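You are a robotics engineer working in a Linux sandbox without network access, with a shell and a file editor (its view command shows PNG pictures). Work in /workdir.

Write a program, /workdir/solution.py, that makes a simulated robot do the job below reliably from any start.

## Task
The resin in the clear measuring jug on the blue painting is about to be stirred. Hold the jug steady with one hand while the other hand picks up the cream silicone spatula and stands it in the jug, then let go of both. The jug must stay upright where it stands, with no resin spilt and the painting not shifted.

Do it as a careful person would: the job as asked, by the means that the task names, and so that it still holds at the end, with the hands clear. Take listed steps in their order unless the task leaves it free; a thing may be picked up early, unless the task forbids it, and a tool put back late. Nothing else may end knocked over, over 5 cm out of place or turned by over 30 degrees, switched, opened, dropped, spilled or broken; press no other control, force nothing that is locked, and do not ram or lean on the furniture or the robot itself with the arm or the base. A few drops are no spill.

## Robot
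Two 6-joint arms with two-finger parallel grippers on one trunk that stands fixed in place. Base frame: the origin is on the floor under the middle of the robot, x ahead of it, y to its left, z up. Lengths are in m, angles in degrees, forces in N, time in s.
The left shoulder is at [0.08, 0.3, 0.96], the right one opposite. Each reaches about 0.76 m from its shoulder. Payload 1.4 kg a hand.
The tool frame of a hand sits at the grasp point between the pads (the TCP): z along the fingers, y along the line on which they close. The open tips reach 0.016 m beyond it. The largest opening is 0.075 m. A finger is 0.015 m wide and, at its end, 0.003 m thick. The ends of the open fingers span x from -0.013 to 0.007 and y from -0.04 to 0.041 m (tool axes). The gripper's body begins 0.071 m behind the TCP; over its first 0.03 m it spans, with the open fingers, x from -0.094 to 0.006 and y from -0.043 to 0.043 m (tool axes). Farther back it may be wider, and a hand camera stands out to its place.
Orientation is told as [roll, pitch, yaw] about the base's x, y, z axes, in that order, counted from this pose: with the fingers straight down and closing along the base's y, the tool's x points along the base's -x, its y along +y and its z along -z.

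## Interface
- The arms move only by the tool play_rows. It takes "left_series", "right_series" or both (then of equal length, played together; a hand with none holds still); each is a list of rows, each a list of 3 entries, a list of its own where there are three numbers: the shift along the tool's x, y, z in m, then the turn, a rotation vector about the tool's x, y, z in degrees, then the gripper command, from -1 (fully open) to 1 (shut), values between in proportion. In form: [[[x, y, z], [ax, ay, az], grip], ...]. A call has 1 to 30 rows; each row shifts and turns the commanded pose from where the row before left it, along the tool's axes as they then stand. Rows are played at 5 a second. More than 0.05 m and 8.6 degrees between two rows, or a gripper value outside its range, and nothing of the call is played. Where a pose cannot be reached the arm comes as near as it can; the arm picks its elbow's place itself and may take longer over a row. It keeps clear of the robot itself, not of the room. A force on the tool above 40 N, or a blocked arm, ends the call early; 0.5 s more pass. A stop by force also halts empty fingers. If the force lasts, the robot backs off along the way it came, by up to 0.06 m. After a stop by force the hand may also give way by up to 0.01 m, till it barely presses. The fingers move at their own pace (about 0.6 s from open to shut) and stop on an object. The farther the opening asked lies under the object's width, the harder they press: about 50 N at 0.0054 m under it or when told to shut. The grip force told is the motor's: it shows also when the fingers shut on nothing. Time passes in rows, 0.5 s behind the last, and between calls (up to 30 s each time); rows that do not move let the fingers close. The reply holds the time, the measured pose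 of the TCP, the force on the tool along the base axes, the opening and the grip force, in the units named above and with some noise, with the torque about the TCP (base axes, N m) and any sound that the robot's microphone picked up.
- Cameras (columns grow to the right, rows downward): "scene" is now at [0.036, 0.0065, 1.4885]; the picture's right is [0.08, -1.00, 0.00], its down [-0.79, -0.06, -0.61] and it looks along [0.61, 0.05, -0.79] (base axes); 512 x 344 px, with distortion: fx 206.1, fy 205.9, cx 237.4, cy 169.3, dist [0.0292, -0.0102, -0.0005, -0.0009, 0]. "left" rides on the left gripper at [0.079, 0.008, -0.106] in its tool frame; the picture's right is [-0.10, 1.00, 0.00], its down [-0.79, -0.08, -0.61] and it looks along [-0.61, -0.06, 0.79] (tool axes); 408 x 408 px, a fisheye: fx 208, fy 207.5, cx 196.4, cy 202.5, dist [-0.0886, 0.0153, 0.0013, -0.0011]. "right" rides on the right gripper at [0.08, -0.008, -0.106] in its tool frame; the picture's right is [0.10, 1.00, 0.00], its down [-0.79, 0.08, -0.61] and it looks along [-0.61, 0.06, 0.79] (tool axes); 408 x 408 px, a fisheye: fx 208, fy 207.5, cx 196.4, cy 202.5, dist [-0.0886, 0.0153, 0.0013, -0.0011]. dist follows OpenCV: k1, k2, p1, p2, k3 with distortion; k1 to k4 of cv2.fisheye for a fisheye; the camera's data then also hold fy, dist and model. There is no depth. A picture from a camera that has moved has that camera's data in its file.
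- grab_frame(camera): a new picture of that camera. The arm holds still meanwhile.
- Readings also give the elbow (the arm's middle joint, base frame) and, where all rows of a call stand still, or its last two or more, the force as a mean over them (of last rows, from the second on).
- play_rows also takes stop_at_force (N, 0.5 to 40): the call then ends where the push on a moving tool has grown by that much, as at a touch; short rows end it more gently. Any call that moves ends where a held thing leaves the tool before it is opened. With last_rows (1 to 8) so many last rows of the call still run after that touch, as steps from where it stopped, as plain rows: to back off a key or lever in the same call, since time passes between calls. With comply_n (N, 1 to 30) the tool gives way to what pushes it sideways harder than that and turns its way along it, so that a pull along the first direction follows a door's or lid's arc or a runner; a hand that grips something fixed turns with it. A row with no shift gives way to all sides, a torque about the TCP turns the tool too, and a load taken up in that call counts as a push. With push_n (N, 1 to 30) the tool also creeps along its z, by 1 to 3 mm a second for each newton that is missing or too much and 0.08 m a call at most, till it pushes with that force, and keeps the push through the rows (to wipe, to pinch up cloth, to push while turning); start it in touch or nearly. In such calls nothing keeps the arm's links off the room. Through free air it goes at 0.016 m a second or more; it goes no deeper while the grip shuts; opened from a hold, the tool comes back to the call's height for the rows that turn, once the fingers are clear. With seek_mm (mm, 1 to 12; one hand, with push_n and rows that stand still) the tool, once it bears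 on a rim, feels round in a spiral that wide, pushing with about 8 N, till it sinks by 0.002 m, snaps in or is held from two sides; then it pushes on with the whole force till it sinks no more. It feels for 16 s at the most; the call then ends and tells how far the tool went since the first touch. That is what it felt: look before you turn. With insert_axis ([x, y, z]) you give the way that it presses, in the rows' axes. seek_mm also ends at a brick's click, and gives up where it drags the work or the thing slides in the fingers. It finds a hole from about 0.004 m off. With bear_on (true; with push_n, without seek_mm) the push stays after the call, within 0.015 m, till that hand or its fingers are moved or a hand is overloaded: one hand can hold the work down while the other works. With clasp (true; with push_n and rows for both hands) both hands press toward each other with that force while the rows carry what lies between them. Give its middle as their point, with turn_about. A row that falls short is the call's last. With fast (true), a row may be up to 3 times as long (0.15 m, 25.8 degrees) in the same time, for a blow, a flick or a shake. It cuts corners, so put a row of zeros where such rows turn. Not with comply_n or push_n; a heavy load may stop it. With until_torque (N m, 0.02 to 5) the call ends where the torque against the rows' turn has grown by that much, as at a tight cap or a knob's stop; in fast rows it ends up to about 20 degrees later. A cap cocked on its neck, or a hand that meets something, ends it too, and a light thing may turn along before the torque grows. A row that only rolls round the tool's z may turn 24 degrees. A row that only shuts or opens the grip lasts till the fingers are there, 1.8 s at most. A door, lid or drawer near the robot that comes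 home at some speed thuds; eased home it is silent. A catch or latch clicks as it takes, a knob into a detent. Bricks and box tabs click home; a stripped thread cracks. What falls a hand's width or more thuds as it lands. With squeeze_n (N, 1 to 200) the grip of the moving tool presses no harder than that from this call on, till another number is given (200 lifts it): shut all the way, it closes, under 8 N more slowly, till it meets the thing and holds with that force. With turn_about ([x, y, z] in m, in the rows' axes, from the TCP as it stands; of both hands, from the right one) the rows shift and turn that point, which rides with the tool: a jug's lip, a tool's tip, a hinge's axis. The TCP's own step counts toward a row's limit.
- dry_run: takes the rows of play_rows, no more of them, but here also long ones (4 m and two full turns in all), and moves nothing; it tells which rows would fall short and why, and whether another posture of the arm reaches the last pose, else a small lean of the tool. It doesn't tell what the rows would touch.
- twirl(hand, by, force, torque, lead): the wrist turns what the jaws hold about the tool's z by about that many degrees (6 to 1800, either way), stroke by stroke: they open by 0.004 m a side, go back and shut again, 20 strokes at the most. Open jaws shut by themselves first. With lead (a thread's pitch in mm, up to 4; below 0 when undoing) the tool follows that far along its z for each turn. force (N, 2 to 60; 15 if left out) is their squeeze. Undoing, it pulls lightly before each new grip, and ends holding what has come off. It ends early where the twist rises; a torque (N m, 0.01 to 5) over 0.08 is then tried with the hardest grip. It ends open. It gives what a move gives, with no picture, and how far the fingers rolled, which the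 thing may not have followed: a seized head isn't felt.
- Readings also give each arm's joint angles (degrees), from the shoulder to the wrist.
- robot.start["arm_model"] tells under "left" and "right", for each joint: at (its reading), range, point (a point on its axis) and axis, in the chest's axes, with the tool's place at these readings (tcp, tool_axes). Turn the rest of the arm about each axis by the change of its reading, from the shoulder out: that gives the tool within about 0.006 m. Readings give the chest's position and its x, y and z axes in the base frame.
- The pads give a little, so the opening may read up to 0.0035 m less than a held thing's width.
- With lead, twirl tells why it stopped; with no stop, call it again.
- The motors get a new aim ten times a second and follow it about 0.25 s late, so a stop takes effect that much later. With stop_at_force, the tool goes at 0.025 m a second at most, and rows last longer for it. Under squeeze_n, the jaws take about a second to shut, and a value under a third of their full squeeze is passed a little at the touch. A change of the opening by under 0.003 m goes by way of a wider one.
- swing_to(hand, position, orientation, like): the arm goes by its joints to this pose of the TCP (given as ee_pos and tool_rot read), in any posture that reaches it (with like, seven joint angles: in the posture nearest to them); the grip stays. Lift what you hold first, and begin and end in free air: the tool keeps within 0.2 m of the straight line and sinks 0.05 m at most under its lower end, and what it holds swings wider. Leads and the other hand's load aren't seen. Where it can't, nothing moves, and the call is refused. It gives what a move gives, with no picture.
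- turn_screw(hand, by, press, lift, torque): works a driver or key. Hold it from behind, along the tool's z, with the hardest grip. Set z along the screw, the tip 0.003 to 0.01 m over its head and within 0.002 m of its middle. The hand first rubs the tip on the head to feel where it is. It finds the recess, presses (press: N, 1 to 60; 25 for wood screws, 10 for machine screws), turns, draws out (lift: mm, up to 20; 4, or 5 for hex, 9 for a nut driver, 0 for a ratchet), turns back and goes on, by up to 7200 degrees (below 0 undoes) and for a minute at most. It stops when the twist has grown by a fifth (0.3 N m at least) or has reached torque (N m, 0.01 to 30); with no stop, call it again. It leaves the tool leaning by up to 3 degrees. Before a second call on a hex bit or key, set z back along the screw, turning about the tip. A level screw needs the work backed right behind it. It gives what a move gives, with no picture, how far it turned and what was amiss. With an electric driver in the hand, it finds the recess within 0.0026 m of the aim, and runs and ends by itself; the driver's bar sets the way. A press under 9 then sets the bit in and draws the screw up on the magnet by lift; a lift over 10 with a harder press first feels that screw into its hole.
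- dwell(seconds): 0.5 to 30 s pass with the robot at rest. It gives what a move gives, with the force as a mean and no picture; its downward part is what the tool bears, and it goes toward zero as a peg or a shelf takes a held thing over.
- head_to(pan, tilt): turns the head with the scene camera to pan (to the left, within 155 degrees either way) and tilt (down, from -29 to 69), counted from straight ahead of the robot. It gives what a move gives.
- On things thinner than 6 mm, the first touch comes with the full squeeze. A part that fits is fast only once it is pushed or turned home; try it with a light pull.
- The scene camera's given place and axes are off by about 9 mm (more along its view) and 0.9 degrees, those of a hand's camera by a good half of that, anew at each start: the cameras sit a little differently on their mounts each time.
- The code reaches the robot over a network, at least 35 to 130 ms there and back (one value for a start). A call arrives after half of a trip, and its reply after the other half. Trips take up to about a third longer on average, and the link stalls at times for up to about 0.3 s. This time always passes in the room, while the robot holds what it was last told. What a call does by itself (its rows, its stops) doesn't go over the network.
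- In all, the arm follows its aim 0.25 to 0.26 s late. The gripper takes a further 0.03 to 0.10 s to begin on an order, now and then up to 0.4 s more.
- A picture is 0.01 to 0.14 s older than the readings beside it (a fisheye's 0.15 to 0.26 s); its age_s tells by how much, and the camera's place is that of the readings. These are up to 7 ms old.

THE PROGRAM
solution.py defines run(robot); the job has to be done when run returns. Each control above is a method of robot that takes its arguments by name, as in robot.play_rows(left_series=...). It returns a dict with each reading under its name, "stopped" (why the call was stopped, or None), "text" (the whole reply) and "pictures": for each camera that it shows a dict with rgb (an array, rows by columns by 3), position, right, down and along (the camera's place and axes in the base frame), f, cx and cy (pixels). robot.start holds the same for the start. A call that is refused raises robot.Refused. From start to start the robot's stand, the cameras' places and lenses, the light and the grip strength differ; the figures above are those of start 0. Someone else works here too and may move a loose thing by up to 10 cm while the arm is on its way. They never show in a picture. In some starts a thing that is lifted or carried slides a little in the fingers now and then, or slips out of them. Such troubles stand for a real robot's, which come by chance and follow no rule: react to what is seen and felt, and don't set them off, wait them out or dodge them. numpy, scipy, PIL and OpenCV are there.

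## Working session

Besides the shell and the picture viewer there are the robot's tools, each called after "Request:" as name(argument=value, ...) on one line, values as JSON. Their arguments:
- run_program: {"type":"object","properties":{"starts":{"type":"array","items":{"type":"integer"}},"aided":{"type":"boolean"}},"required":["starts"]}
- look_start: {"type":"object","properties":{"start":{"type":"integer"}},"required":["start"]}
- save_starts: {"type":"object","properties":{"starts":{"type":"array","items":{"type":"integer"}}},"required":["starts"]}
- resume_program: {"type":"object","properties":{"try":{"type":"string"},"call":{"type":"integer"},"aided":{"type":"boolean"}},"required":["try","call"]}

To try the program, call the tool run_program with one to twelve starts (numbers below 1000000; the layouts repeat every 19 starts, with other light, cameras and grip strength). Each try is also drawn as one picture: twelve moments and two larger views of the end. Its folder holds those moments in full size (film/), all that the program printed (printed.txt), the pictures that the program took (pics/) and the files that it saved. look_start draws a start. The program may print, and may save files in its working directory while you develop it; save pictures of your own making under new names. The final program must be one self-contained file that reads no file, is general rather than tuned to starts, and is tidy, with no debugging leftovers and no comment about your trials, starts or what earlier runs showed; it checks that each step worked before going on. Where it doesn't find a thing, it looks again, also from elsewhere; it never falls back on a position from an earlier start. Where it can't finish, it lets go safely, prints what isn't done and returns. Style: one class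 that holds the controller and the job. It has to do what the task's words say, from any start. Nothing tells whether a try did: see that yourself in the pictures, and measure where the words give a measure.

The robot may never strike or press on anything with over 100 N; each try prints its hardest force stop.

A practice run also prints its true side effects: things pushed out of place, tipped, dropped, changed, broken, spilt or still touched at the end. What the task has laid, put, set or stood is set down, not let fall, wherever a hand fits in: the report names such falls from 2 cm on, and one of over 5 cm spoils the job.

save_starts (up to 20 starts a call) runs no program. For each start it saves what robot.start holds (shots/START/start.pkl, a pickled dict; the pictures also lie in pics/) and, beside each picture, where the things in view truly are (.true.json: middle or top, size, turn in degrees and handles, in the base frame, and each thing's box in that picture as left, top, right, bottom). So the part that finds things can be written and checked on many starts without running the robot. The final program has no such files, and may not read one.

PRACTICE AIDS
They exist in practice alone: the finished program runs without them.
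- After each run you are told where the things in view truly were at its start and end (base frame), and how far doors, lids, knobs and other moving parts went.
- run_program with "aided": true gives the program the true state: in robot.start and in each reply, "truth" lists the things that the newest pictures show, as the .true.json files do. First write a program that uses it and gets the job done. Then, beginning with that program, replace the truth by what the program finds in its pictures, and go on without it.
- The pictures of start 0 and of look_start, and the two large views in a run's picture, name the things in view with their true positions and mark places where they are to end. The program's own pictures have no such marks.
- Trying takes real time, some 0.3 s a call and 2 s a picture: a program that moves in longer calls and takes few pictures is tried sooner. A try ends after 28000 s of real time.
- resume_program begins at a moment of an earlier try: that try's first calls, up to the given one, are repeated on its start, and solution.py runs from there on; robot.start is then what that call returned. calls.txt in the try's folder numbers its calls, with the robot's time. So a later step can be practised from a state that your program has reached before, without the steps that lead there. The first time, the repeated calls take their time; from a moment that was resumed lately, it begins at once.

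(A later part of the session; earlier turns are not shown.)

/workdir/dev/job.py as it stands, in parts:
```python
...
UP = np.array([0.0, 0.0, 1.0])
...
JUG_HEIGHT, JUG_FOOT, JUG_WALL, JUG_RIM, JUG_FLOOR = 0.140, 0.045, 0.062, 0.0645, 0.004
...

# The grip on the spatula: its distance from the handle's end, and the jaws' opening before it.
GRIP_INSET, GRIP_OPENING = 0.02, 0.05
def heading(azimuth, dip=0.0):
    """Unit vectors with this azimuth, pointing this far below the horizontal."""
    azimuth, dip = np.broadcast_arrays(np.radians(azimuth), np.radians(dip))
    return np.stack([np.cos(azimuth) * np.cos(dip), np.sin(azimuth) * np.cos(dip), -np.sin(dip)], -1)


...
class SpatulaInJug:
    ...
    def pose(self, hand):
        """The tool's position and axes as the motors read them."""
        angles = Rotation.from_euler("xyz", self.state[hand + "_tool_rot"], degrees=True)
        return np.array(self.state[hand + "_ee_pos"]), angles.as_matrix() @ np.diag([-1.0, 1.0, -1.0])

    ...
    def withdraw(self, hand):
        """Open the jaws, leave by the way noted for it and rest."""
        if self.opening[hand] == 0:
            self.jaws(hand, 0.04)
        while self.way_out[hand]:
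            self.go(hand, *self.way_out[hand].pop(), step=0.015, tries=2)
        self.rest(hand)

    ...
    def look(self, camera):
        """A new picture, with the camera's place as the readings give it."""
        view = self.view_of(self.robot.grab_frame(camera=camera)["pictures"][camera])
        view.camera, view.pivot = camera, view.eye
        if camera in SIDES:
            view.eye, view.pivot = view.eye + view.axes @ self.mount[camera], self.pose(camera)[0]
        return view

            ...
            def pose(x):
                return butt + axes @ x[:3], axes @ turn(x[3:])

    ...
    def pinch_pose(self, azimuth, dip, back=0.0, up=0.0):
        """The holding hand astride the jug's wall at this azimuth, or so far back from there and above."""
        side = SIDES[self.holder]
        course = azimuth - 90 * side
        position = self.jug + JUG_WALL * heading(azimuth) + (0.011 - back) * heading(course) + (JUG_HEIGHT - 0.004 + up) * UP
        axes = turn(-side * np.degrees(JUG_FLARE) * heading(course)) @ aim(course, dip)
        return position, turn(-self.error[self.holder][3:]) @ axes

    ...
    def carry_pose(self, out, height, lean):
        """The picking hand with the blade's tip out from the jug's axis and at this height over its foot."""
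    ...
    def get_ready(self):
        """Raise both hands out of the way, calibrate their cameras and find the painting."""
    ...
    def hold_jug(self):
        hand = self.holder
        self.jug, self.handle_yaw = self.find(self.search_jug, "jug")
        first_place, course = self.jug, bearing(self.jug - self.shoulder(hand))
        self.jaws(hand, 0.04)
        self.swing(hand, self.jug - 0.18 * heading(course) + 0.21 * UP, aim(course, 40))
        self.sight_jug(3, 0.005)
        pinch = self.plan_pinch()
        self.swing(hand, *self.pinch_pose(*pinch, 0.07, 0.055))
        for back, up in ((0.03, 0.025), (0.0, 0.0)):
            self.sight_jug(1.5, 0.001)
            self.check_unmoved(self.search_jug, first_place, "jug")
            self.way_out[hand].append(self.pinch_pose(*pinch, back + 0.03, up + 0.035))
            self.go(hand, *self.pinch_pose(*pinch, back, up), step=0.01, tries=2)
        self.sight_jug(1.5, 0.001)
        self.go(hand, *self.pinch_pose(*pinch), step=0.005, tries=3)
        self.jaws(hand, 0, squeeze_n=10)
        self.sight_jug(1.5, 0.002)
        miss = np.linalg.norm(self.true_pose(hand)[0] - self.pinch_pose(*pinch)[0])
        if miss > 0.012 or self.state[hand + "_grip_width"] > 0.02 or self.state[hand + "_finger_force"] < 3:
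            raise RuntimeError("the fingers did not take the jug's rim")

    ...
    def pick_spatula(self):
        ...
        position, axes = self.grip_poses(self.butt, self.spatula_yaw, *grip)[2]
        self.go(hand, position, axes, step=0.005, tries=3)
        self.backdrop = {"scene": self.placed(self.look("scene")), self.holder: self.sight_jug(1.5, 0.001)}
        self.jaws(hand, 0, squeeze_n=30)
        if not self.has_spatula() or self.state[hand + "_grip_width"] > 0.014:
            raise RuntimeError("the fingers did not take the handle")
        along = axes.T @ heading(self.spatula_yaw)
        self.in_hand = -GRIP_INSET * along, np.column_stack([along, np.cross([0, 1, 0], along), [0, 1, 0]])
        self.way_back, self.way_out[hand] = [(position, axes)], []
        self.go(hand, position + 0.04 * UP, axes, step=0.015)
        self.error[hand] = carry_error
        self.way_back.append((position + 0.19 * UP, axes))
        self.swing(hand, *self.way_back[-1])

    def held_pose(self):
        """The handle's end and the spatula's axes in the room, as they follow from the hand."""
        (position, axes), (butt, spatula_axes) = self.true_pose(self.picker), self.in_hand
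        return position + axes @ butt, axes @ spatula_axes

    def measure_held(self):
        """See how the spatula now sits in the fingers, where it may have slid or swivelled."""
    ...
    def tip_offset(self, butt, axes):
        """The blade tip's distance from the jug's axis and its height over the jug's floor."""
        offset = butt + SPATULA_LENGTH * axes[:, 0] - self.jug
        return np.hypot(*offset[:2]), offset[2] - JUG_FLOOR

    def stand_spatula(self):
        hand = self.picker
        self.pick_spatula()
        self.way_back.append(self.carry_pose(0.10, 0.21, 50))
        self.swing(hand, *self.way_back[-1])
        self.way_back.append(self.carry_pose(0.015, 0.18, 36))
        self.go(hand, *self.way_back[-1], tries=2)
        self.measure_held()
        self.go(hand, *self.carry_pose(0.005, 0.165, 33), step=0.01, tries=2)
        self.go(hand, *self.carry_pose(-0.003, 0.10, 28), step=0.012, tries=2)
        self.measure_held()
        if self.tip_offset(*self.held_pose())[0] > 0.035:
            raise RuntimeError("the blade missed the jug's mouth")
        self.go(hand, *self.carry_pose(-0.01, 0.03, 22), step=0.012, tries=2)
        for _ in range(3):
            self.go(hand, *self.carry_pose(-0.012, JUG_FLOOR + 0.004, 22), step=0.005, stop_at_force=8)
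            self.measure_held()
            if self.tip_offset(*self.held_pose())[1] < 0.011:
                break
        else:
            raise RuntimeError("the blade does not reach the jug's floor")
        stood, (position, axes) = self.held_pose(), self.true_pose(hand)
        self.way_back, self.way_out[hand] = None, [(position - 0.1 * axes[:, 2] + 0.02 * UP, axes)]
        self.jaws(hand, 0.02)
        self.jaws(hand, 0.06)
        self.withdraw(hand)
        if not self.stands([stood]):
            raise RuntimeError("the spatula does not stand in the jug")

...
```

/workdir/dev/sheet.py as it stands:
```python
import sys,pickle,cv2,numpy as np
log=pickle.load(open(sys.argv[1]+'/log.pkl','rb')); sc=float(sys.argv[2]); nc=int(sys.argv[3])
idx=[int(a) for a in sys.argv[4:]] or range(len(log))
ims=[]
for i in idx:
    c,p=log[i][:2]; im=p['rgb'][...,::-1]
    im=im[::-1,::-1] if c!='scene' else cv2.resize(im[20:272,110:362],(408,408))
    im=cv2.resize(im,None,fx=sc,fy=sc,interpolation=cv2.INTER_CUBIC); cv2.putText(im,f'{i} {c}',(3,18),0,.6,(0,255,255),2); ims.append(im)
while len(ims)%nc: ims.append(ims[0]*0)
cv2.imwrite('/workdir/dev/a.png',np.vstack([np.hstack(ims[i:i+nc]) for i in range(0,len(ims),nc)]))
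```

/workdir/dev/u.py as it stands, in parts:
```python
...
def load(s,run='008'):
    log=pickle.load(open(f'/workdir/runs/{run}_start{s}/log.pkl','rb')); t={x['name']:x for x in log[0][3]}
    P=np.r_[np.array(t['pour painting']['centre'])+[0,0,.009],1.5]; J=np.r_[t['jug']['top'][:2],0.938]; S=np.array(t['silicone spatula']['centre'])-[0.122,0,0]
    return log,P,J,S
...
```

```bash
cd /workdir && cut -c1-210 runs/009_start2/detail.txt | head -90
```

```text
   0.0 fit #-1 d [-0.2 -2.5 -4.2] sup [89.6]
   1.8 go left [ 286.2  299.8 1003.7] err [ 0.  -0.1 -5.7] m 7 F [ 0.1 -0.2 -1.9] w 0.075 
   4.2 swing left [ 329.9  300.  1100. ] err [-2.7 -0.1  7.6] m 32 F [-0.3  0.7 -0.2] w 0.075 
   4.2 fit #-1 d [-2.9 -1.2 -2.5] sup [99.]
   6.0 go right [ 283.1 -303.  1004.3] err [-1.7  0.2 -3.2] m 7 F [ 0.5  0.5 -1.9] w 0.075 
   8.3 swing right [ 329.9 -300.  1100. ] err [ 0.4 -1.5  4.8] m 32 F [ 2.9 -0.5  2.4] w 0.075 
   9.5 fit #0 d [10.2  0.1  6.4 -0.  -0.1 -0.4] sup [92.3]
   9.5 search_jug [ 575.7 -134.1  943.7] 90
   9.5 fit #2 d [-1.8  0.8 -0.6] sup [100.]
   9.5 search_spatula [380.4 144.9 947.7] -0.593
   9.5 search_jug [ 575.7 -134.1  943.7] 90
  12.9 jaws right 0.04 -> 0.04 0.0
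  15.1 swing right [ 404.3 -189.2 1153.7] err [-4.7 -0.9 -1.7] m 33 F [-1.  -2.8 -2.9] w 0.04 
  15.1 fit #4 d [-21.8  -6.7  21.7  -0.9  -2.4   2.4] sup [84.1]
  15.1 fit #4 d [ 1.9 -3.2 -5.9  0.2 -0.5  0.1  2.8 -3.8] sup [78.7 87.5]
  15.1 sight_jug [ 578.5 -137.9  943.7] e [-19.8  -9.9  15.8  -0.7  -2.9   2.5] truth [0.591, -0.109, 1.009] yaw -89.0 tilt 0
  15.1 plan_pinch -50 22
  18.0 swing right [ 573.1 -223.3 1134.7] err [0.3 1.6 4.5] m 50 F [-9.5  1.8 -6. ] w 0.04 
  18.0 fit #5 d [ 2.6 -0.6  0.2 -0.7 -0.9 -0.2  0.  -0. ] sup [84.4 71.9]
  18.0 sight_jug [ 578.5 -137.9  943.7] e [-17.2 -10.5  16.   -1.4  -3.8   2.3] truth [0.591, -0.109, 1.009] yaw -89.0 tilt 0
  18.0 search_jug [ 575.7 -134.1  943.7] 90
  20.7 go right [ 603.8 -197.6 1104.7] err [-0.3 -0.5  1.2] m 52 F [-5.2 -0.4 -0.3] w 0.04 
  20.7 fit #7 d [-0.6 -3.3 -0.5 -0.1 -0.2 -0.4 -0.1  0.1] sup [68.4 61.9]
  20.7 sight_jug [ 578.4 -137.8  943.7] e [-17.8 -13.8  15.4  -1.6  -4.    1.9] truth [0.591, -0.109, 1.009] yaw -89.0 tilt 0
  20.7 search_jug [ 575.7 -134.1  943.7] 90
  23.3 go right [ 626.7 -178.2 1079.7] err [-0.2  0.2  0.3] m 54 F [-6.1 -0.7 -2.6] w 0.04 
  23.3 fit #9 d [-0.6 -0.1 -0.5 -0.6 -0.3 -0.8 -0.   0. ] sup [39.2 57.6]
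  23.3 sight_jug [ 578.4 -137.8  943.7] e [-18.4 -13.9  15.   -2.2  -4.3   1.1] truth [0.591, -0.109, 1.009] yaw -89.0 tilt 0
  25.4 go right [ 626.7 -178.2 1079.7] err [1.5 0.5 0.9] m 52 F [-3.5 -0.7 -0.4] w 0.04 
  28.9 jaws right 0 -> 0.0056 8.0
  28.9 fit #10 d [-5.7 -4.4  1.4 -1.6 -1.  -0.4  0.7  0.7] sup [22.7 64.5]
  28.9 sight_jug [ 579.1 -137.1  943.7] e [-24.1 -18.3  16.4  -3.8  -5.3   0.6] truth [0.597, -0.1, 1.01] yaw -97.0 tilt 2
  28.9 fit #11 d [-2.1  0.7 -0.6] sup [100.]
  28.9 search_spatula [380.1 144.8 947.7] -0.609
  31.1 jaws left 0.05 -> 0.05 0.1
  33.6 swing left [ 398.1  136.1 1067.7] err [-0.8  2.5 -0.2] m 32 F [-2.9  1.8 -2.6] w 0.05 
  33.6 fit #12 d [-16.2  -2.6   0.7  -1.3  -0.4   1.3  -1.9   0.4  -0.2] sup [74.7 93.3]
  33.6 sight_spatula [378.2 145.2 947.7] -0.8 e [-16.2  -2.6   0.7  -1.3  -0.4   1.3] truth [0.518, 0.15, 0.942] yaw -90.0 tilt 90
  33.6 plan_grip 55 82
  39.4 swing left [ 400.   188.2 1007.5] err [ 4.1 -1.1  0.1] m 14 F [ 2.5 -1.7 -0.1] w 0.05 
  41.9 go left [400.  188.2 951.5] err [ 0.6 -0.3 -1. ] m 12 F [ 0.3 -0.9  0. ] w 0.05 
  41.9 fit #13 d [-1.3  0.3 -0.6] sup [100.]
  41.9 search_spatula [380.9 144.4 947.7] -0.586
  41.9 fit #14 d [-3.   0.5  1.7  0.1  2.5 -1.2  0.2 -0.   0. ] sup [43.8 87.6]
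  41.9 sight_spatula [378.3 145.2 947.7] -0.8 e [-19.2  -2.1   2.4  -1.2   2.1   0.1] truth [0.519, 0.15, 0.942] yaw -90.0 tilt 90
  45.5 go left [399.5 143.3 947.5] err [ 0.4  0.  -0.1] m 10 F [-0.5  0.3  1. ] w 0.05 
  45.5 fit #15 d [ 0.   4.2  0.2  0.2 -0.   0.2  0.  -0.  -0. ] sup [45.9 85.6]
  45.5 sight_spatula [378.4 145.1 947.7] -0.8 e [-19.2   2.1   2.6  -0.9   2.1   0.3] truth [0.519, 0.149, 0.942] yaw -90.0 tilt 90
  46.6 go left [399.5 143.2 947.5] err [ 0.3 -0.3  1.3] m 9 F [-0.8  0.8  1.2] w 0.05 
  46.6 fit #17 d [-0.8 -0.1  0.3  0.5  0.5 -1.  -0.1  0. ] sup [29.7 68.3]
  46.6 sight_jug [ 579.  -137.1  943.7] e [-24.9 -18.4  16.6  -3.3  -4.8  -0.3] truth [0.598, -0.1, 1.009] yaw -96.0 tilt 0
  49.9 jaws left 0 -> 0.0074 45.6
  51.2 go left [399.5 143.2 987.5] err [-2.   0.9 -9.8] m 15 F [-2.8  0.3 -2.9] w 0.0073 
  53.6 swing left [ 399.5  143.2 1137.5] err [-2.9 -1.1 -3.3] m 17 F [-1.2 -1.3 -0.9] w 0.0073 
  58.2 swing left [ 371.3   37.9 1297.7] err [-6.   1.   0.6] m 67 F [-2.1  1.8 -3.3] w 0.0073 
  61.3 go left [ 466.8  -42.6 1304.9] err [-1.   0.7  4.4] m 57 F [-2.   1.8 -3. ] w 0.0073 
  61.3 fit #19 d [ -4.9   7.6 -13.6   2.4   0.   -0.9] sup [96.2 78.9]
  61.3 track_spatula tip [ 25.7 182.8] lean 37 truth [0.517, -0.079, 1.22] yaw -38.0 tilt 36
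  64.2 go left [ 497.4  -50.5 1296.3] err [ 1.  -1.7 -1.5] m 29 F [-1.3  1.3 -2.5] w 0.0073 
  66.9 go left [ 516.3  -66.4 1240.5] err [ 1.4  0.  -2.7] m 44 F [-9.5  5.9 -9.5] w 0.0073 
  66.9 fit #21 d [ 5.9 -6.6  6.9  0.3  1.8  2.1] sup [92.4 71.4]
  66.9 track_spatula tip [ 2.8 86.3] lean 25 truth [0.558, -0.094, 1.142] yaw -38.0 tilt 26
  70.0 go left [ 527.8  -84.  1182.9] err [ 2.2 -1.5 -7.6] m 52 F [ 0.9 -0.5  1. ] w 0.0073 
   ! stopped in row 2 (left hand): the force on the tool changed by as much as was asked; the commanded pose now lies on the row's line, as far along as the tool got
  70.9 go left [ 529.3  -85.3 1160.9] err [ 1.4 -0.7  4.7] m 59 F [-1.8  2.1 -2.5] w 0.0073 stopped in row 2 (left hand): the force on the tool changed by as much as was asked; the commanded pose now lies on th
  70.9 fit #23 d [-7.8  6.1 -1.   2.9 -0.4 -0.9] sup [70.5 57.1]
  70.9 fit #23 d [ -6.2   7.7  -1.1   2.5  -0.8 -15.8] sup [71.4 58.1]
  70.9 fit #23 d [-9.2  4.  -0.8  3.1  0.1 14. ] sup [70.5 57.1]
  70.9 fit #23 d [  0.2   7.2  -9.3   1.9   6.  -15.9] sup [63.8  1.8]
  70.9 track_spatula tip [ 4.  13.6] lean 22 truth [0.566, -0.104, 1.061] yaw -38.0 tilt 20
   ! stopped in row 2 (left hand): the force on the tool changed by as much as was asked; the commanded pose now lies on the row's line, as far along as the tool got
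  72.4 go left [ 535.9  -90.  1155.4] err [-4.   3.6  9.6] m 56 F [-2.   2.  -2.5] w 0.0073 stopped in row 2 (left hand): the force on the tool changed by as much as was asked; the commanded pose now lies on th
  72.4 fit #25 d [-1.9  1.  -0.8  2.1 -0.3 -0.6] sup [74.3 55.2]
  72.4 fit #25 d [ -1.5   1.2  -1.1   1.6  -0.8 -15.4] sup [75.2 55.2]
  72.4 fit #25 d [-2.2  0.7 -0.6  2.3  0.1 14.3] sup [77.1 57.1]
  72.4 fit #25 d [  1.1   1.3 -11.    2.    6.6 -15.4] sup [63.8  3.6]
  72.4 track_spatula tip [ 8.3 16.2] lean 23 truth [0.568, -0.105, 1.061] yaw -38.0 tilt 21
   ! stopped in row 3 (left hand): the force on the tool changed by as much as was asked; the commanded pose now lies on the row's line, as far along as the tool got
  74.0 go left [ 537.4  -90.7 1153.8] err [-5.3  4.7 10.9] m 54 F [-4.8  3.2 -4.2] w 0.0073 stopped in row 3 (left hand): the force on the tool changed by as much as was asked; the commanded pose now lies on th
  74.0 fit #27 d [-0.7 -0.6  1.   1.5  1.3  0.1] sup [70.5 57.1]
  74.0 fit #27 d [ -1.2  -0.9   0.3   0.9   0.8 -14.6] sup [72.4 60. ]
  74.0 fit #27 d [-0.8 -0.4  1.3  1.7  1.7 14.9] sup [70.5 57.1]
  74.0 fit #27 d [  0.1   1.4 -13.4   1.5   6.7 -15.5] sup [62.9  3.6]
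  74.0 track_spatula tip [ 6.  16.1] lean 22 truth [0.567, -0.105, 1.061] yaw -38.0 tilt 21
  76.7 swing left [ 466.8  -42.6 1304.9] err [ 6.6 -2.5 -9.4] m 57 F [ 4.1 -1.8  3.3] w 0.0073 
  78.9 swing left [ 371.3   37.9 1297.7] err [-2.9 -0.5 -1.4] m 67 F [ 1.9 -1.3  2.3] w 0.0073 
  83.5 swing left [ 399.5  143.2 1137.5] err [ 2.1 -1.6 -1.2] m 17 F [ 4.  -1.8  0.9] w 0.0073 
  86.3 swing left [399.5 143.2 947.5] err [6.1 1.  6.9] m 10 F [0.5 0.1 0.2] w 0.0073 
  87.8 jaws left 0.04 -> 0.0403 0.0
  93.4 swing left [ 313.7  297.4 1100.7] err [ 0.3 -0.1 -4.1] m 32 F [-0.3 -0.9 -2.2] w 0.0403 
```

View /workdir/runs/009_start2/film.png

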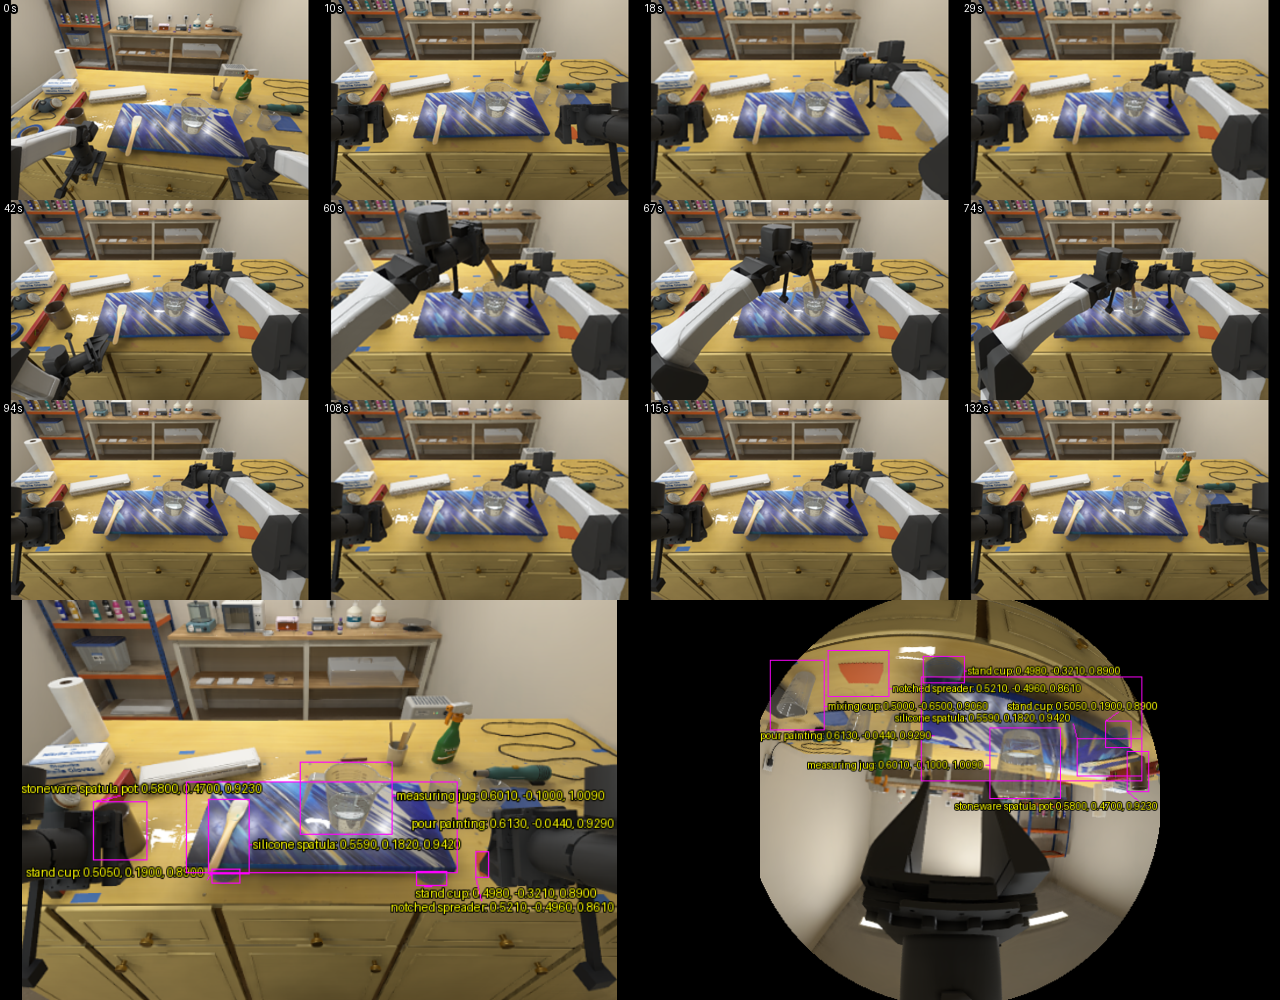

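```bash
cd /workdir && cat > dev/tr.py <<'E'
import sys,pickle,numpy as np,glob
for d in sys.argv[1:]:
    log=pickle.load(open(d+'/log.pkl','rb')); print(d); last={}
    for i,(c,p,st,tr) in enumerate(log):
        for t in tr or []:
            if t['name'] in('pour painting','jug'):
                v=(t.get('centre') or t.get('top'),t['yaw'],t.get('tilt'))
                if last.get(t['name'])!=v: print('  ',i,c,st['time'],t['name'],v); last[t['name']]=v
E
python3 dev/tr.py runs/009_start2 runs/008_start0 runs/008_start2 runs/008_start9 | cut -c1-120; grep -n "def pinch" -A14 dev/proto_aided.py | head -40
```

```text
runs/009_start2
   0 scene 9.5 jug ([0.591, -0.126, 0.942], -89.0, None)
   0 scene 9.5 pour painting ([0.602, -0.046, 0.929], -88.0, 0)
   10 right 28.9 jug ([0.595, -0.116, 0.943], -97.0, None)
   10 right 28.9 pour painting ([0.603, -0.046, 0.929], -88.0, 0)
   13 scene 41.9 jug ([0.595, -0.117, 0.943], -97.0, None)
   14 left 41.9 jug ([0.595, -0.117, 0.942], -97.0, None)
   15 left 45.5 jug ([0.595, -0.117, 0.942], -96.0, None)
   15 left 45.5 pour painting ([0.603, -0.047, 0.929], -88.0, 0)
   18 scene 61.3 jug ([0.596, -0.118, 0.942], -96.0, None)
   20 scene 66.9 pour painting ([0.604, -0.047, 0.929], -88.0, 0)
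   22 scene 70.9 jug ([0.596, -0.118, 0.942], -97.0, None)
   28 scene 93.4 jug ([0.602, -0.117, 0.943], -98.0, None)
   28 scene 93.4 pour painting ([0.615, -0.043, 0.929], -91.0, 0)
   29 left 98.2 jug ([0.601, -0.117, 0.943], -97.0, None)
   29 left 98.2 pour painting ([0.614, -0.043, 0.929], -91.0, 0)
   32 scene 108.0 jug ([0.6, -0.117, 0.943], -97.0, None)
   33 left 112.5 jug ([0.6, -0.118, 0.943], -97.0, None)
   35 left 119.7 jug ([0.599, -0.118, 0.943], -97.0, None)
runs/008_start0
   0 scene 9.5 jug ([0.591, -0.076, 0.942], -89.0, None)
   0 scene 9.5 pour painting ([0.602, 0.004, 0.929], -88.0, 0)
   9 right 27.3 jug ([0.591, -0.077, 0.942], -89.0, None)
   9 right 27.3 pour painting ([0.603, 0.004, 0.929], -88.0, 0)
   11 left 31.0 pour painting ([0.602, 0.004, 0.929], -88.0, 0)
   36 scene 71.1 jug ([0.591, -0.077, 0.942], -90.0, None)
   36 scene 71.1 pour painting ([0.602, 0.004, 0.929], -89.0, 0)
runs/008_start2
   0 scene 9.2 jug ([0.591, -0.126, 0.942], -89.0, None)
   0 scene 9.2 pour painting ([0.602, -0.046, 0.929], -88.0, 0)
   11 left 29.4 pour painting ([0.602, -0.046, 0.929], -89.0, 0)
   13 left 37.0 pour painting ([0.602, -0.046, 0.929], -88.0, 0)
   17 left 42.0 pour painting ([0.602, -0.046, 0.929], -89.0, 0)
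runs/008_start9
   0 scene 9.6 jug ([0.591, -0.126, 0.942], -89.0, None)
   0 scene 9.6 pour painting ([0.602, -0.046, 0.929], -88.0, 0)
   9 right 26.2 jug ([0.591, -0.126, 0.942], -90.0, None)
   9 right 26.2 pour painting ([0.602, -0.046, 0.929], -89.0, 0)
   13 left 38.2 pour painting ([0.603, -0.046, 0.929], -89.0, 0)
   20 scene 50.1 pour painting ([0.603, -0.045, 0.929], -89.0, 0)
   21 scene 55.1 jug ([0.592, -0.126, 0.942], -90.0, None)
   29 scene 63.1 jug ([0.592, -0.126, 0.942], -91.0, None)
   31 scene 65.2 jug ([0.594, -0.128, 0.942], -91.0, None)
   36 scene 71.4 jug ([0.594, -0.127, 0.942], -91.0, None)
```

```bash
cd /workdir && cat dev/proto_aided.py | cut -c1-200 | head -90
```

```text
import sys; sys.path.insert(0,'/workdir/dev')
from base import *
import io,contextlib
def run(robot):
    with open('detail.txt','w') as f, contextlib.redirect_stdout(f): b=job(robot)
def job(robot):
    b=B(robot)
    for h in ('left','right'):
        p,R=b.pose(h)
        b.go(h,p+[-0.02,0,0.12],R)
    swing(b,'left',[0.33,0.28,1.08],aim(0,50))
    swing(b,'right',[0.33,-0.30,1.10],aim(0,45))
    b.st=robot.head_to(pan=0,tilt=42)
    b.snap('scene'); b.show(); b.show('measuring jug')
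    b.jaw('right',0.04)
    j=np.array(b.truth['jug']['top'])
    for az,d,z in ((25,0.17,1.15),(25,0.11,1.18)):
        swing(b,'right',np.r_[j[:2],z]-d*dirv(az,0),aim(az,40)); b.snap('right'); b.show('measuring jug')
    b.snap('scene')
    for k,back in enumerate(((0.07,0.055),(0.03,0.025))):
        j=np.array(b.truth['jug']['top'])
        a,d,sl=np.radians([-56,22,7]); r=np.array([np.cos(a),np.sin(a),0]); t=np.array([-r[1],r[0],0])
        dn=-np.cos(sl)*np.array([0,0,1.])-np.sin(sl)*r
        Rj=axes(t*np.cos(d)+dn*np.sin(d),-np.cross(t,dn)*np.sign(-np.cross(t,dn)[1]))
        pj=np.r_[j[:2],1.074]+0.0605*r+0.003*t
        swing(b,'right',pj-back[0]*t+[0,0,back[1]],Rj); b.snap('right'); b.snap('scene'); b.show('measuring jug')
    b.go('right',pj,Rj,step=0.01,fix=3); b.snap('right')
    b.jaw('right',0,squeeze_n=10); b.snap('right'); b.snap('scene'); b.show('measuring jug')
    for k in range(3):
        c=np.array(b.truth['silicone spatula']['centre']); az=b.truth['silicone spatula']['yaw']+90
        u=dirv(az,0); g=c-0.102*u; R=G(az,55,77)
        if k==0: swing(b,'left',g+[0.02,0,0.11],aim(az,55)); b.jaw('left',0.05)
        if k==1: swing(b,'left',g+[-0.06,0.06,0.06],R); b.go('left',g-0.06*R[:,2],R)
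        if k==2: b.go('left',g-0.03*R[:,2],R,fix=1)
        b.snap('left'); b.snap('scene'); b.show()
    g=g+0.003*R[:,2]
    b.go('left',g,R,step=0.01,fix=2); b.snap('left')
    b.jaw('left',0,squeeze_n=30); b.snap('left'); b.show()
    b.go('left',g+[0,0,0.04],R,step=0.015); b.snap('left'); b.show()
    j=np.array(b.truth['jug']['top']); haz=np.degrees(np.arctan2(j[1]-0.3,j[0]-0.06)); h=-dirv(haz,0)
    def hold(u,z,lean):
        R=aim(haz,30-lean); bb=R@[np.sin(np.radians(60)),0,0.5]
        return np.r_[j[:2],z]+u*h-0.222*bb,R
    swing(b,'left',g+[0,0,0.17],G(0,55,75)); b.snap('scene'); b.show()
    swing(b,'left',*hold(0.10,1.14,50)); b.snap('scene'); b.snap('right'); b.snap('left'); b.show()
    swing(b,'left',*hold(0.01,1.105,36)); b.snap('scene'); b.snap('right'); b.snap('left'); b.show()
    b.go('left',*hold(-0.003,1.04,28),step=0.015,fix=1); b.snap('scene'); b.snap('right'); b.show(); b.show('measuring jug')
    b.go('left',*hold(-0.010,0.97,22),step=0.015,fix=1); b.snap('scene'); b.snap('right'); b.show()
    b.go('left',*hold(-0.012,0.948,22),step=0.005); b.snap('scene'); b.snap('right'); b.show(); b.show('measuring jug')
    b.jaw('left',0.03); b.snap('scene'); b.snap('right'); b.snap('left'); b.show()
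    b.jaw('left',0.06); p,R=b.pose('left')
    b.go('left',p-0.10*R[:,2]+[0,0,0.02],R,step=0.02); b.snap('scene'); b.snap('left'); b.show()
    b.jaw('right',0.03); p,R=b.pose('right')
    b.go('right',p+[0,0,0.04]-0.02*R[:,2],R,step=0.015)
    swing(b,'right',[0.42,-0.28,1.14],aim(25,35)); b.snap('right')
    swing(b,'left',[0.36,0.24,1.14],aim(-30,30)); b.snap('left'); b.snap('scene'); b.show(); b.show('measuring jug')
```

```bash
cd /workdir && python3 dev/sheet.py runs/009_start2 1.1 3 5 7 9 10 14 15
```

```text
(no output)
```

View /workdir/dev/a.png

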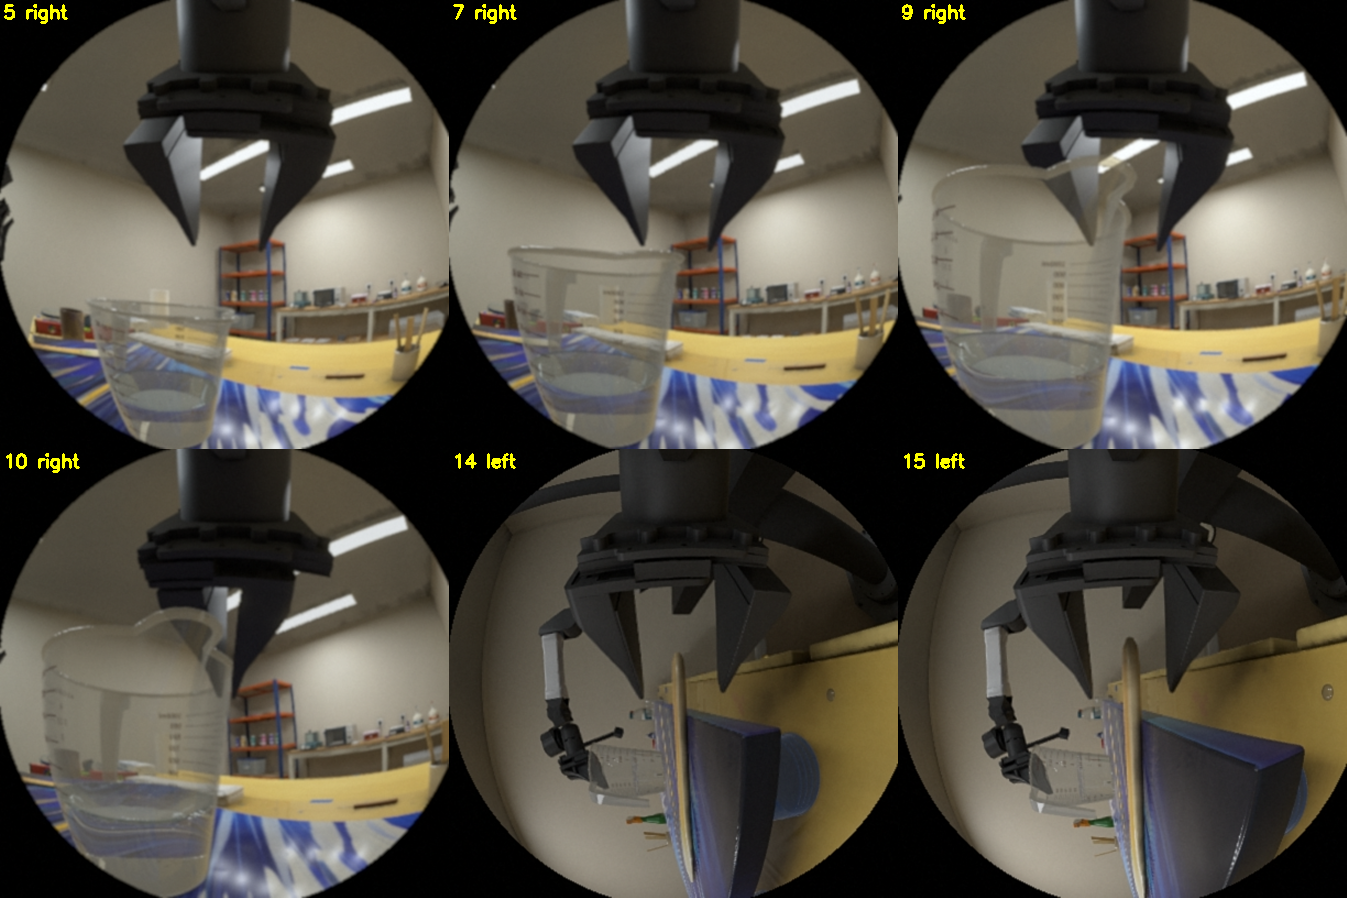

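```bash
cd /workdir && python3 - <<'E'
s=open('dev/job.py').read()
s=s.replace("(0.011 - back) * heading(course) + (JUG_HEIGHT - 0.004 + up) * UP","(PINCH_LEAD - back) * heading(course)\n        position += (JUG_HEIGHT - PINCH_DEPTH + up) * UP")
s=s.replace("# The grip on the spatula:","# The pinch on the jug: how far the grasp point lies past the wall's tangent point and under the rim.\nPINCH_LEAD, PINCH_DEPTH = 0.003, 0.004\n# The grip on the spatula:")
open('dev/job.py','w').write(s)
E
cat > dev/e1.py <<'E'
import sys; sys.path.insert(0,'/workdir/dev')
import harness as H, job as J, numpy as np
def go(d):
    d.get_ready(); rec=d.robot; out=open('res.txt','w',buffering=1)
    def jug():
        d.look('scene'); t=rec.truth['jug']; return np.r_[np.array(t['top'][:2])*1000,t['yaw'],rec.truth['measuring jug']['tilt']]
    for az,lead,depth in ((-50,.003,.004),(-50,-.002,.004),(-42,.003,.004),(-56,.003,.004),(-50,.003,.0),(-50,.003,.008)):
        J.PINCH_LEAD,J.PINCH_DEPTH=lead,depth; d.plan_pinch=lambda:(az,22)
        a=jug()
        try: d.hold_jug()
        except RuntimeError as e: print(e,file=out)
        b=jug(); w=d.state['right_grip_width'],d.state['right_finger_force']; d.withdraw('right'); c=jug()
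        def f(x): return np.array([x[:2]@J.heading(az)[:2],x[:2]@J.heading(az+90)[:2],x[2],x[3]])
        print(az,lead,depth,'yaw0',a[2],'held rad,tan,yaw,tilt',f(b-a),'after',f(c-a),w,file=out)
def run(robot): H.run(robot,go=go)
E
cat > solution.py <<'E'
import sys; sys.path.insert(0,'/workdir/dev')
from e1 import run
E
```

```text
(no output)
```

Request:
run_program(starts=[0,1,2,10], aided=true)

```text
start 0: the program ran to its end; ended at 201 s after 168 calls; force stops 0; side effects: none; picture: runs/010_start0/film.png
truly, at the start (base frame, m): measuring jug middle [0.591, -0.059, 1.009], turned -89.0 degrees; silicone spatula middle [0.518, 0.2, 0.942], turned -90.0 degrees; jug top [0.591, -0.076, 0.942], turned -89.0 degrees; stand cup middle [0.499, -0.273, 0.89], turned -70.0 degrees; stand cup middle [0.502, 0.239, 0.89], turned -50.0 degrees; notched spreader middle [0.521, -0.446, 0.861], turned -98.0 degrees; stoneware spatula pot middle [0.58, 0.52, 0.923], turned -90.0 degrees; second drawer middle [0.59, 0.432, 0.72], slid to 0.0 (shut 0.0, open 0.36); mixing cup middle [0.5, -0.6, 0.906], turned -90.0 degrees; fourth drawer middle [0.588, -0.45, 0.719], slid to 0.0 (shut 0.0, open 0.36); pour painting middle [0.602, 0.004, 0.929], turned -88.0 degrees; third drawer middle [0.588, 0.012, 0.719], slid to 0.0 (shut 0.0, open 0.36)
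truly, at the end (base frame, m): measuring jug middle [0.587, -0.053, 1.009], turned -87.0 degrees; silicone spatula middle [0.518, 0.2, 0.942], turned -90.0 degrees; jug top [0.588, -0.07, 0.942], turned -87.0 degrees; stand cup middle [0.499, -0.273, 0.89], turned -70.0 degrees; stand cup middle [0.502, 0.239, 0.89], turned -50.0 degrees; notched spreader middle [0.521, -0.446, 0.861], turned -98.0 degrees; stoneware spatula pot middle [0.58, 0.52, 0.923], turned -90.0 degrees; mixing cup middle [0.5, -0.6, 0.906], turned -90.0 degrees; pour painting middle [0.603, 0.004, 0.929], turned -88.0 degrees
truly, parts that move: second drawer slides from 0 (shut) to 360 (open) mm: 0 at the start, 0 to 0 on the way, 0 at the end; fourth drawer slides from 0 (shut) to 360 (open) mm: 0 at the start, 0 to 0 on the way, 0 at the end; third drawer slides from 0 (shut) to 360 (open) mm: 0 at the start, 0 to 0 on the way, 0 at the end

start 1: the program ran to its end; ended at 170 s after 149 calls; force stops 0; side effects: none; picture: runs/010_start1/film.png
truly, at the start (base frame, m): measuring jug middle [0.641, -0.109, 1.009], turned -89.0 degrees; silicone spatula middle [0.568, 0.15, 0.942], turned -90.0 degrees; jug top [0.641, -0.126, 0.942], turned -89.0 degrees; stand cup middle [0.549, -0.323, 0.89], turned -70.0 degrees; notched spreader middle [0.571, -0.496, 0.861], turned -98.0 degrees; stand cup middle [0.552, 0.189, 0.89], turned -50.0 degrees; fourth drawer middle [0.638, -0.5, 0.719], slid to 0.0 (shut 0.0, open 0.36); pour painting middle [0.652, -0.046, 0.929], turned -88.0 degrees; stoneware spatula pot middle [0.63, 0.47, 0.923], turned -90.0 degrees; second drawer middle [0.64, 0.382, 0.72], slid to 0.0 (shut 0.0, open 0.36); mixing cup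 middle [0.55, -0.65, 0.906], turned -90.0 degrees; third drawer middle [0.638, -0.038, 0.719], slid to 0.0 (shut 0.0, open 0.36); mixing cup middle [0.805, -0.427, 0.906], turned -90.0 degrees
truly, at the end (base frame, m): measuring jug middle [0.631, -0.116, 1.009], turned -79.0 degrees; silicone spatula middle [0.568, 0.15, 0.942], turned -90.0 degrees; jug top [0.635, -0.133, 0.942], turned -79.0 degrees; stand cup middle [0.549, -0.323, 0.89], turned -70.0 degrees; stand cup middle [0.552, 0.189, 0.89], turned -50.0 degrees; stoneware spatula pot middle [0.63, 0.47, 0.923], turned -90.0 degrees; notched spreader middle [0.571, -0.496, 0.861], turned -98.0 degrees
truly, parts that move: fourth drawer slides from 0 (shut) to 360 (open) mm: 0 at the start, 0 to 0 on the way, 0 at the end; second drawer slides from 0 (shut) to 360 (open) mm: 0 at the start, 0 to 0 on the way, 0 at the end; third drawer slides from 0 (shut) to 360 (open) mm: 0 at the start, 0 to 0 on the way, 0 at the end

start 2: the program ran to its end; ended at 186 s after 167 calls; force stops 0; side effects: none; picture: runs/010_start2/film.png
truly, at the start (base frame, m): measuring jug middle [0.591, -0.109, 1.009], turned -89.0 degrees; silicone spatula middle [0.518, 0.15, 0.942], turned -90.0 degrees; jug top [0.591, -0.126, 0.942], turned -89.0 degrees; stand cup middle [0.499, -0.323, 0.89], turned -70.0 degrees; stand cup middle [0.502, 0.189, 0.89], turned -50.0 degrees; notched spreader middle [0.521, -0.496, 0.861], turned -98.0 degrees; stoneware spatula pot middle [0.58, 0.47, 0.923], turned -90.0 degrees; second drawer middle [0.59, 0.382, 0.72], slid to 0.0 (shut 0.0, open 0.36); fourth drawer middle [0.588, -0.5, 0.719], slid to 0.0 (shut 0.0, open 0.36); pour painting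 middle [0.602, -0.046, 0.929], turned -88.0 degrees; mixing cup middle [0.5, -0.65, 0.906], turned -90.0 degrees; third drawer middle [0.588, -0.038, 0.719], slid to 0.0 (shut 0.0, open 0.36); spirit level middle [0.65, 0.575, 0.886], turned 2.0 degrees
truly, at the end (base frame, m): measuring jug middle [0.589, -0.112, 1.009], turned -85.0 degrees; silicone spatula middle [0.518, 0.15, 0.942], turned -90.0 degrees; jug top [0.591, -0.13, 0.942], turned -85.0 degrees; stand cup middle [0.499, -0.323, 0.89], turned -70.0 degrees; stand cup middle [0.502, 0.189, 0.89], turned -50.0 degrees; stoneware spatula pot middle [0.58, 0.47, 0.923], turned -90.0 degrees; notched spreader middle [0.521, -0.496, 0.861], turned -98.0 degrees; pour painting middle [0.603, -0.046, 0.929], turned -88.0 degrees; mixing cup middle [0.5, -0.65, 0.906], turned -90.0 degrees
truly, parts that move: second drawer slides from 0 (shut) to 360 (open) mm: 0 at the start, 0 to 0 on the way, 0 at the end; fourth drawer slides from 0 (shut) to 360 (open) mm: 0 at the start, 0 to 0 on the way, 0 at the end; third drawer slides from 0 (shut) to 360 (open) mm: 0 at the start, 0 to 0 on the way, 0 at the end

start 10: the program ran to its end; ended at 180 s after 163 calls; force stops 0; side effects: none; picture: runs/010_start10/film.png
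truly, at the start (base frame, m): measuring jug middle [0.591, -0.109, 1.009], turned -89.0 degrees; silicone spatula middle [0.518, 0.15, 0.942], turned -90.0 degrees; jug top [0.591, -0.126, 0.942], turned -89.0 degrees; stand cup middle [0.499, -0.323, 0.89], turned -70.0 degrees; stand cup middle [0.502, 0.189, 0.89], turned -50.0 degrees; notched spreader middle [0.521, -0.496, 0.861], turned -98.0 degrees; stoneware spatula pot middle [0.58, 0.47, 0.923], turned -90.0 degrees; second drawer middle [0.59, 0.382, 0.72], slid to 0.0 (shut 0.0, open 0.36); fourth drawer middle [0.588, -0.5, 0.719], slid to 0.0 (shut 0.0, open 0.36); pour painting middle [0.602, -0.046, 0.929], turned -88.0 degrees; mixing cup middle [0.5, -0.65, 0.906], turned -90.0 degrees; third drawer middle [0.588, -0.038, 0.719], slid to 0.0 (shut 0.0, open 0.36); spirit level middle [0.65, 0.575, 0.886], turned 2.0 degrees
truly, at the end (base frame, m): measuring jug middle [0.585, -0.108, 1.009], turned -83.0 degrees; silicone spatula middle [0.518, 0.15, 0.942], turned -90.0 degrees; jug top [0.587, -0.125, 0.942], turned -83.0 degrees; stand cup middle [0.499, -0.323, 0.89], turned -70.0 degrees; stand cup middle [0.502, 0.189, 0.89], turned -50.0 degrees; stoneware spatula pot middle [0.58, 0.47, 0.923], turned -90.0 degrees; notched spreader middle [0.521, -0.496, 0.861], turned -98.0 degrees; pour painting middle [0.603, -0.046, 0.929], turned -88.0 degrees; mixing cup middle [0.5, -0.65, 0.906], turned -90.0 degrees
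truly, parts that move: second drawer slides from 0 (shut) to 360 (open) mm: 0 at the start, 0 to 0 on the way, 0 at the end; fourth drawer slides from 0 (shut) to 360 (open) mm: 0 at the start, 0 to 0 on the way, 0 at the end; third drawer slides from 0 (shut) to 360 (open) mm: 0 at the start, 0 to 0 on the way, 0 at the end
```

```bash
cd /workdir && tail -n 12 runs/010_start*/res.txt
```

```text
==> runs/010_start0/res.txt <==
-50 0.003 0.004 yaw0 -89.0 held rad,tan,yaw,tilt [ 0.1 -1.4  1.   0. ] after [ 0.1 -1.4  1.   0. ] (0.0068, 32.4)
-50 -0.002 0.004 yaw0 -88.0 held rad,tan,yaw,tilt [-1.2 -2.9  6.   1. ] after [-1.2 -2.9  6.   0. ] (0.006, 6.4)
-42 0.003 0.004 yaw0 -82.0 held rad,tan,yaw,tilt [-0.7  0.7 -2.   0. ] after [-0.7  0.7 -2.   0. ] (0.0065, 7.7)
-56 0.003 0.004 yaw0 -84.0 held rad,tan,yaw,tilt [-1.4  3.3 -4.   0. ] after [-1.4  3.3 -4.   0. ] (0.0052, 11.1)
-50 0.003 0.0 yaw0 -88.0 held rad,tan,yaw,tilt [-1.3  6.3 -6.   0. ] after [-1.3  6.3 -6.   0. ] (0.0055, 11.7)
-50 0.003 0.008 yaw0 -94.0 held rad,tan,yaw,tilt [-2.4 -4.5  7.   1. ] after [-2.4 -4.5  7.   0. ] (0.0083, 36.1)

==> runs/010_start1/res.txt <==
-50 0.003 0.004 yaw0 -89.0 held rad,tan,yaw,tilt [-1.  -4.3  7.   0. ] after [-1.  -4.3  7.   0. ] (0.0061, 11.1)
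-50 -0.002 0.004 yaw0 -82.0 held rad,tan,yaw,tilt [ 0.1 -1.4  1.   0. ] after [ 0.1 -1.4  1.   0. ] (0.0051, 11.8)
a pose is out of the right arm's reach
-42 0.003 0.004 yaw0 -81.0 held rad,tan,yaw,tilt [0. 0. 0. 0.] after [0. 0. 0. 0.] (0.0403, 0.0)
-56 0.003 0.004 yaw0 -81.0 held rad,tan,yaw,tilt [0.6 0.8 0.  0. ] after [0.6 0.8 0.  0. ] (0.0157, 13.0)
-50 0.003 0.0 yaw0 -81.0 held rad,tan,yaw,tilt [ 0.1 -1.4  0.   0. ] after [ 0.1 -1.4  0.   0. ] (0.0048, 12.6)
the fingers did not take the jug's rim
-50 0.003 0.008 yaw0 -81.0 held rad,tan,yaw,tilt [ 0.2 -2.8  4.   0. ] after [ 1.7 -2.7  2.   0. ] (0.0205, 8.3)

==> runs/010_start10/res.txt <==
-50 0.003 0.004 yaw0 -89.0 held rad,tan,yaw,tilt [ 0.8 -0.6  1.   0. ] after [ 0.8 -0.6  1.   0. ] (0.0064, 52.3)
-50 -0.002 0.004 yaw0 -88.0 held rad,tan,yaw,tilt [-2.6 -3.1  7.   1. ] after [-2.4 -4.5  7.   0. ] (0.0049, 13.3)
-42 0.003 0.004 yaw0 -81.0 held rad,tan,yaw,tilt [-0.4  5.  -4.   0. ] after [-0.4  5.  -4.   0. ] (0.0058, 12.6)
-56 0.003 0.004 yaw0 -85.0 held rad,tan,yaw,tilt [0. 0. 0. 0.] after [0. 0. 0. 0.] (0.0044, 7.7)
-50 0.003 0.0 yaw0 -85.0 held rad,tan,yaw,tilt [-0.5 -2.2  2.   0. ] after [-0.5 -2.2  2.   0. ] (0.0053, 12.8)
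-50 0.003 0.008 yaw0 -83.0 held rad,tan,yaw,tilt [0. 0. 0. 0.] after [0. 0. 0. 0.] (0.0182, 8.1)

==> runs/010_start2/res.txt <==
-50 0.003 0.004 yaw0 -89.0 held rad,tan,yaw,tilt [ 0.8 -0.6  0.   0. ] after [ 0.8 -0.6  0.   0. ] (0.0064, 51.4)
-50 -0.002 0.004 yaw0 -89.0 held rad,tan,yaw,tilt [ 0.8 -0.6  2.   0. ] after [ 0.8 -0.6  2.   0. ] (0.0058, 13.3)
-42 0.003 0.004 yaw0 -87.0 held rad,tan,yaw,tilt [ 0.7  0.7 -1.   0. ] after [ 0.7  0.7 -1.   0. ] (0.0063, 13.3)
-56 0.003 0.004 yaw0 -88.0 held rad,tan,yaw,tilt [0. 0. 0. 0.] after [0. 0. 0. 0.] (0.0146, 7.6)
-50 0.003 0.0 yaw0 -88.0 held rad,tan,yaw,tilt [ 0.8 -0.6  0.   0. ] after [ 0.8 -0.6  0.   0. ] (0.0067, 8.4)
-50 0.003 0.008 yaw0 -88.0 held rad,tan,yaw,tilt [ 0.1 -1.4  3.   0. ] after [ 0.1 -1.4  3.   0. ] (0.0076, 11.6)
```

```bash
cd /workdir && python3 - <<'E'
s=open('dev/job.py').read()
s=s.replace("PINCH_LEAD, PINCH_DEPTH = 0.003, 0.004","PINCH_LEAD, PINCH_DEPTH = 0.0045, 0.004")
s=s.replace('''self.state[hand + "_grip_width"] > 0.02 or''','''self.state[hand + "_grip_width"] > 0.025 or''')
a=s.index("        for _ in range(3):\n            self.go(hand, *self.carry_pose(-0.012")
b=s.index("        stood, (position, axes)")
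s=s[:a]+'''        floor = self.carry_pose(-0.012, JUG_FLOOR, 22)
        for _ in range(4):
            before = self.pose(hand)[0][2]
            self.go(hand, *floor, step=0.005, stop_at_force=8)
            if before - self.pose(hand)[0][2] < 0.002:
                break
        self.measure_held()
        if self.tip_offset(*self.held_pose())[1] > 0.025:
            raise RuntimeError("the blade does not reach the jug's floor")
'''+s[b:]
s=s.replace('''        self.way_back, self.way_out[hand] = [(position, axes)], []
''','''        self.way_back = [(position, axes), (position + 0.04 * UP, axes)]
''')
open('dev/job.py','w').write(s)
E
cat > solution.py <<'E'
import sys; sys.path.insert(0,'/workdir/dev')
from harness import run
E
```

```text
(no output)
```

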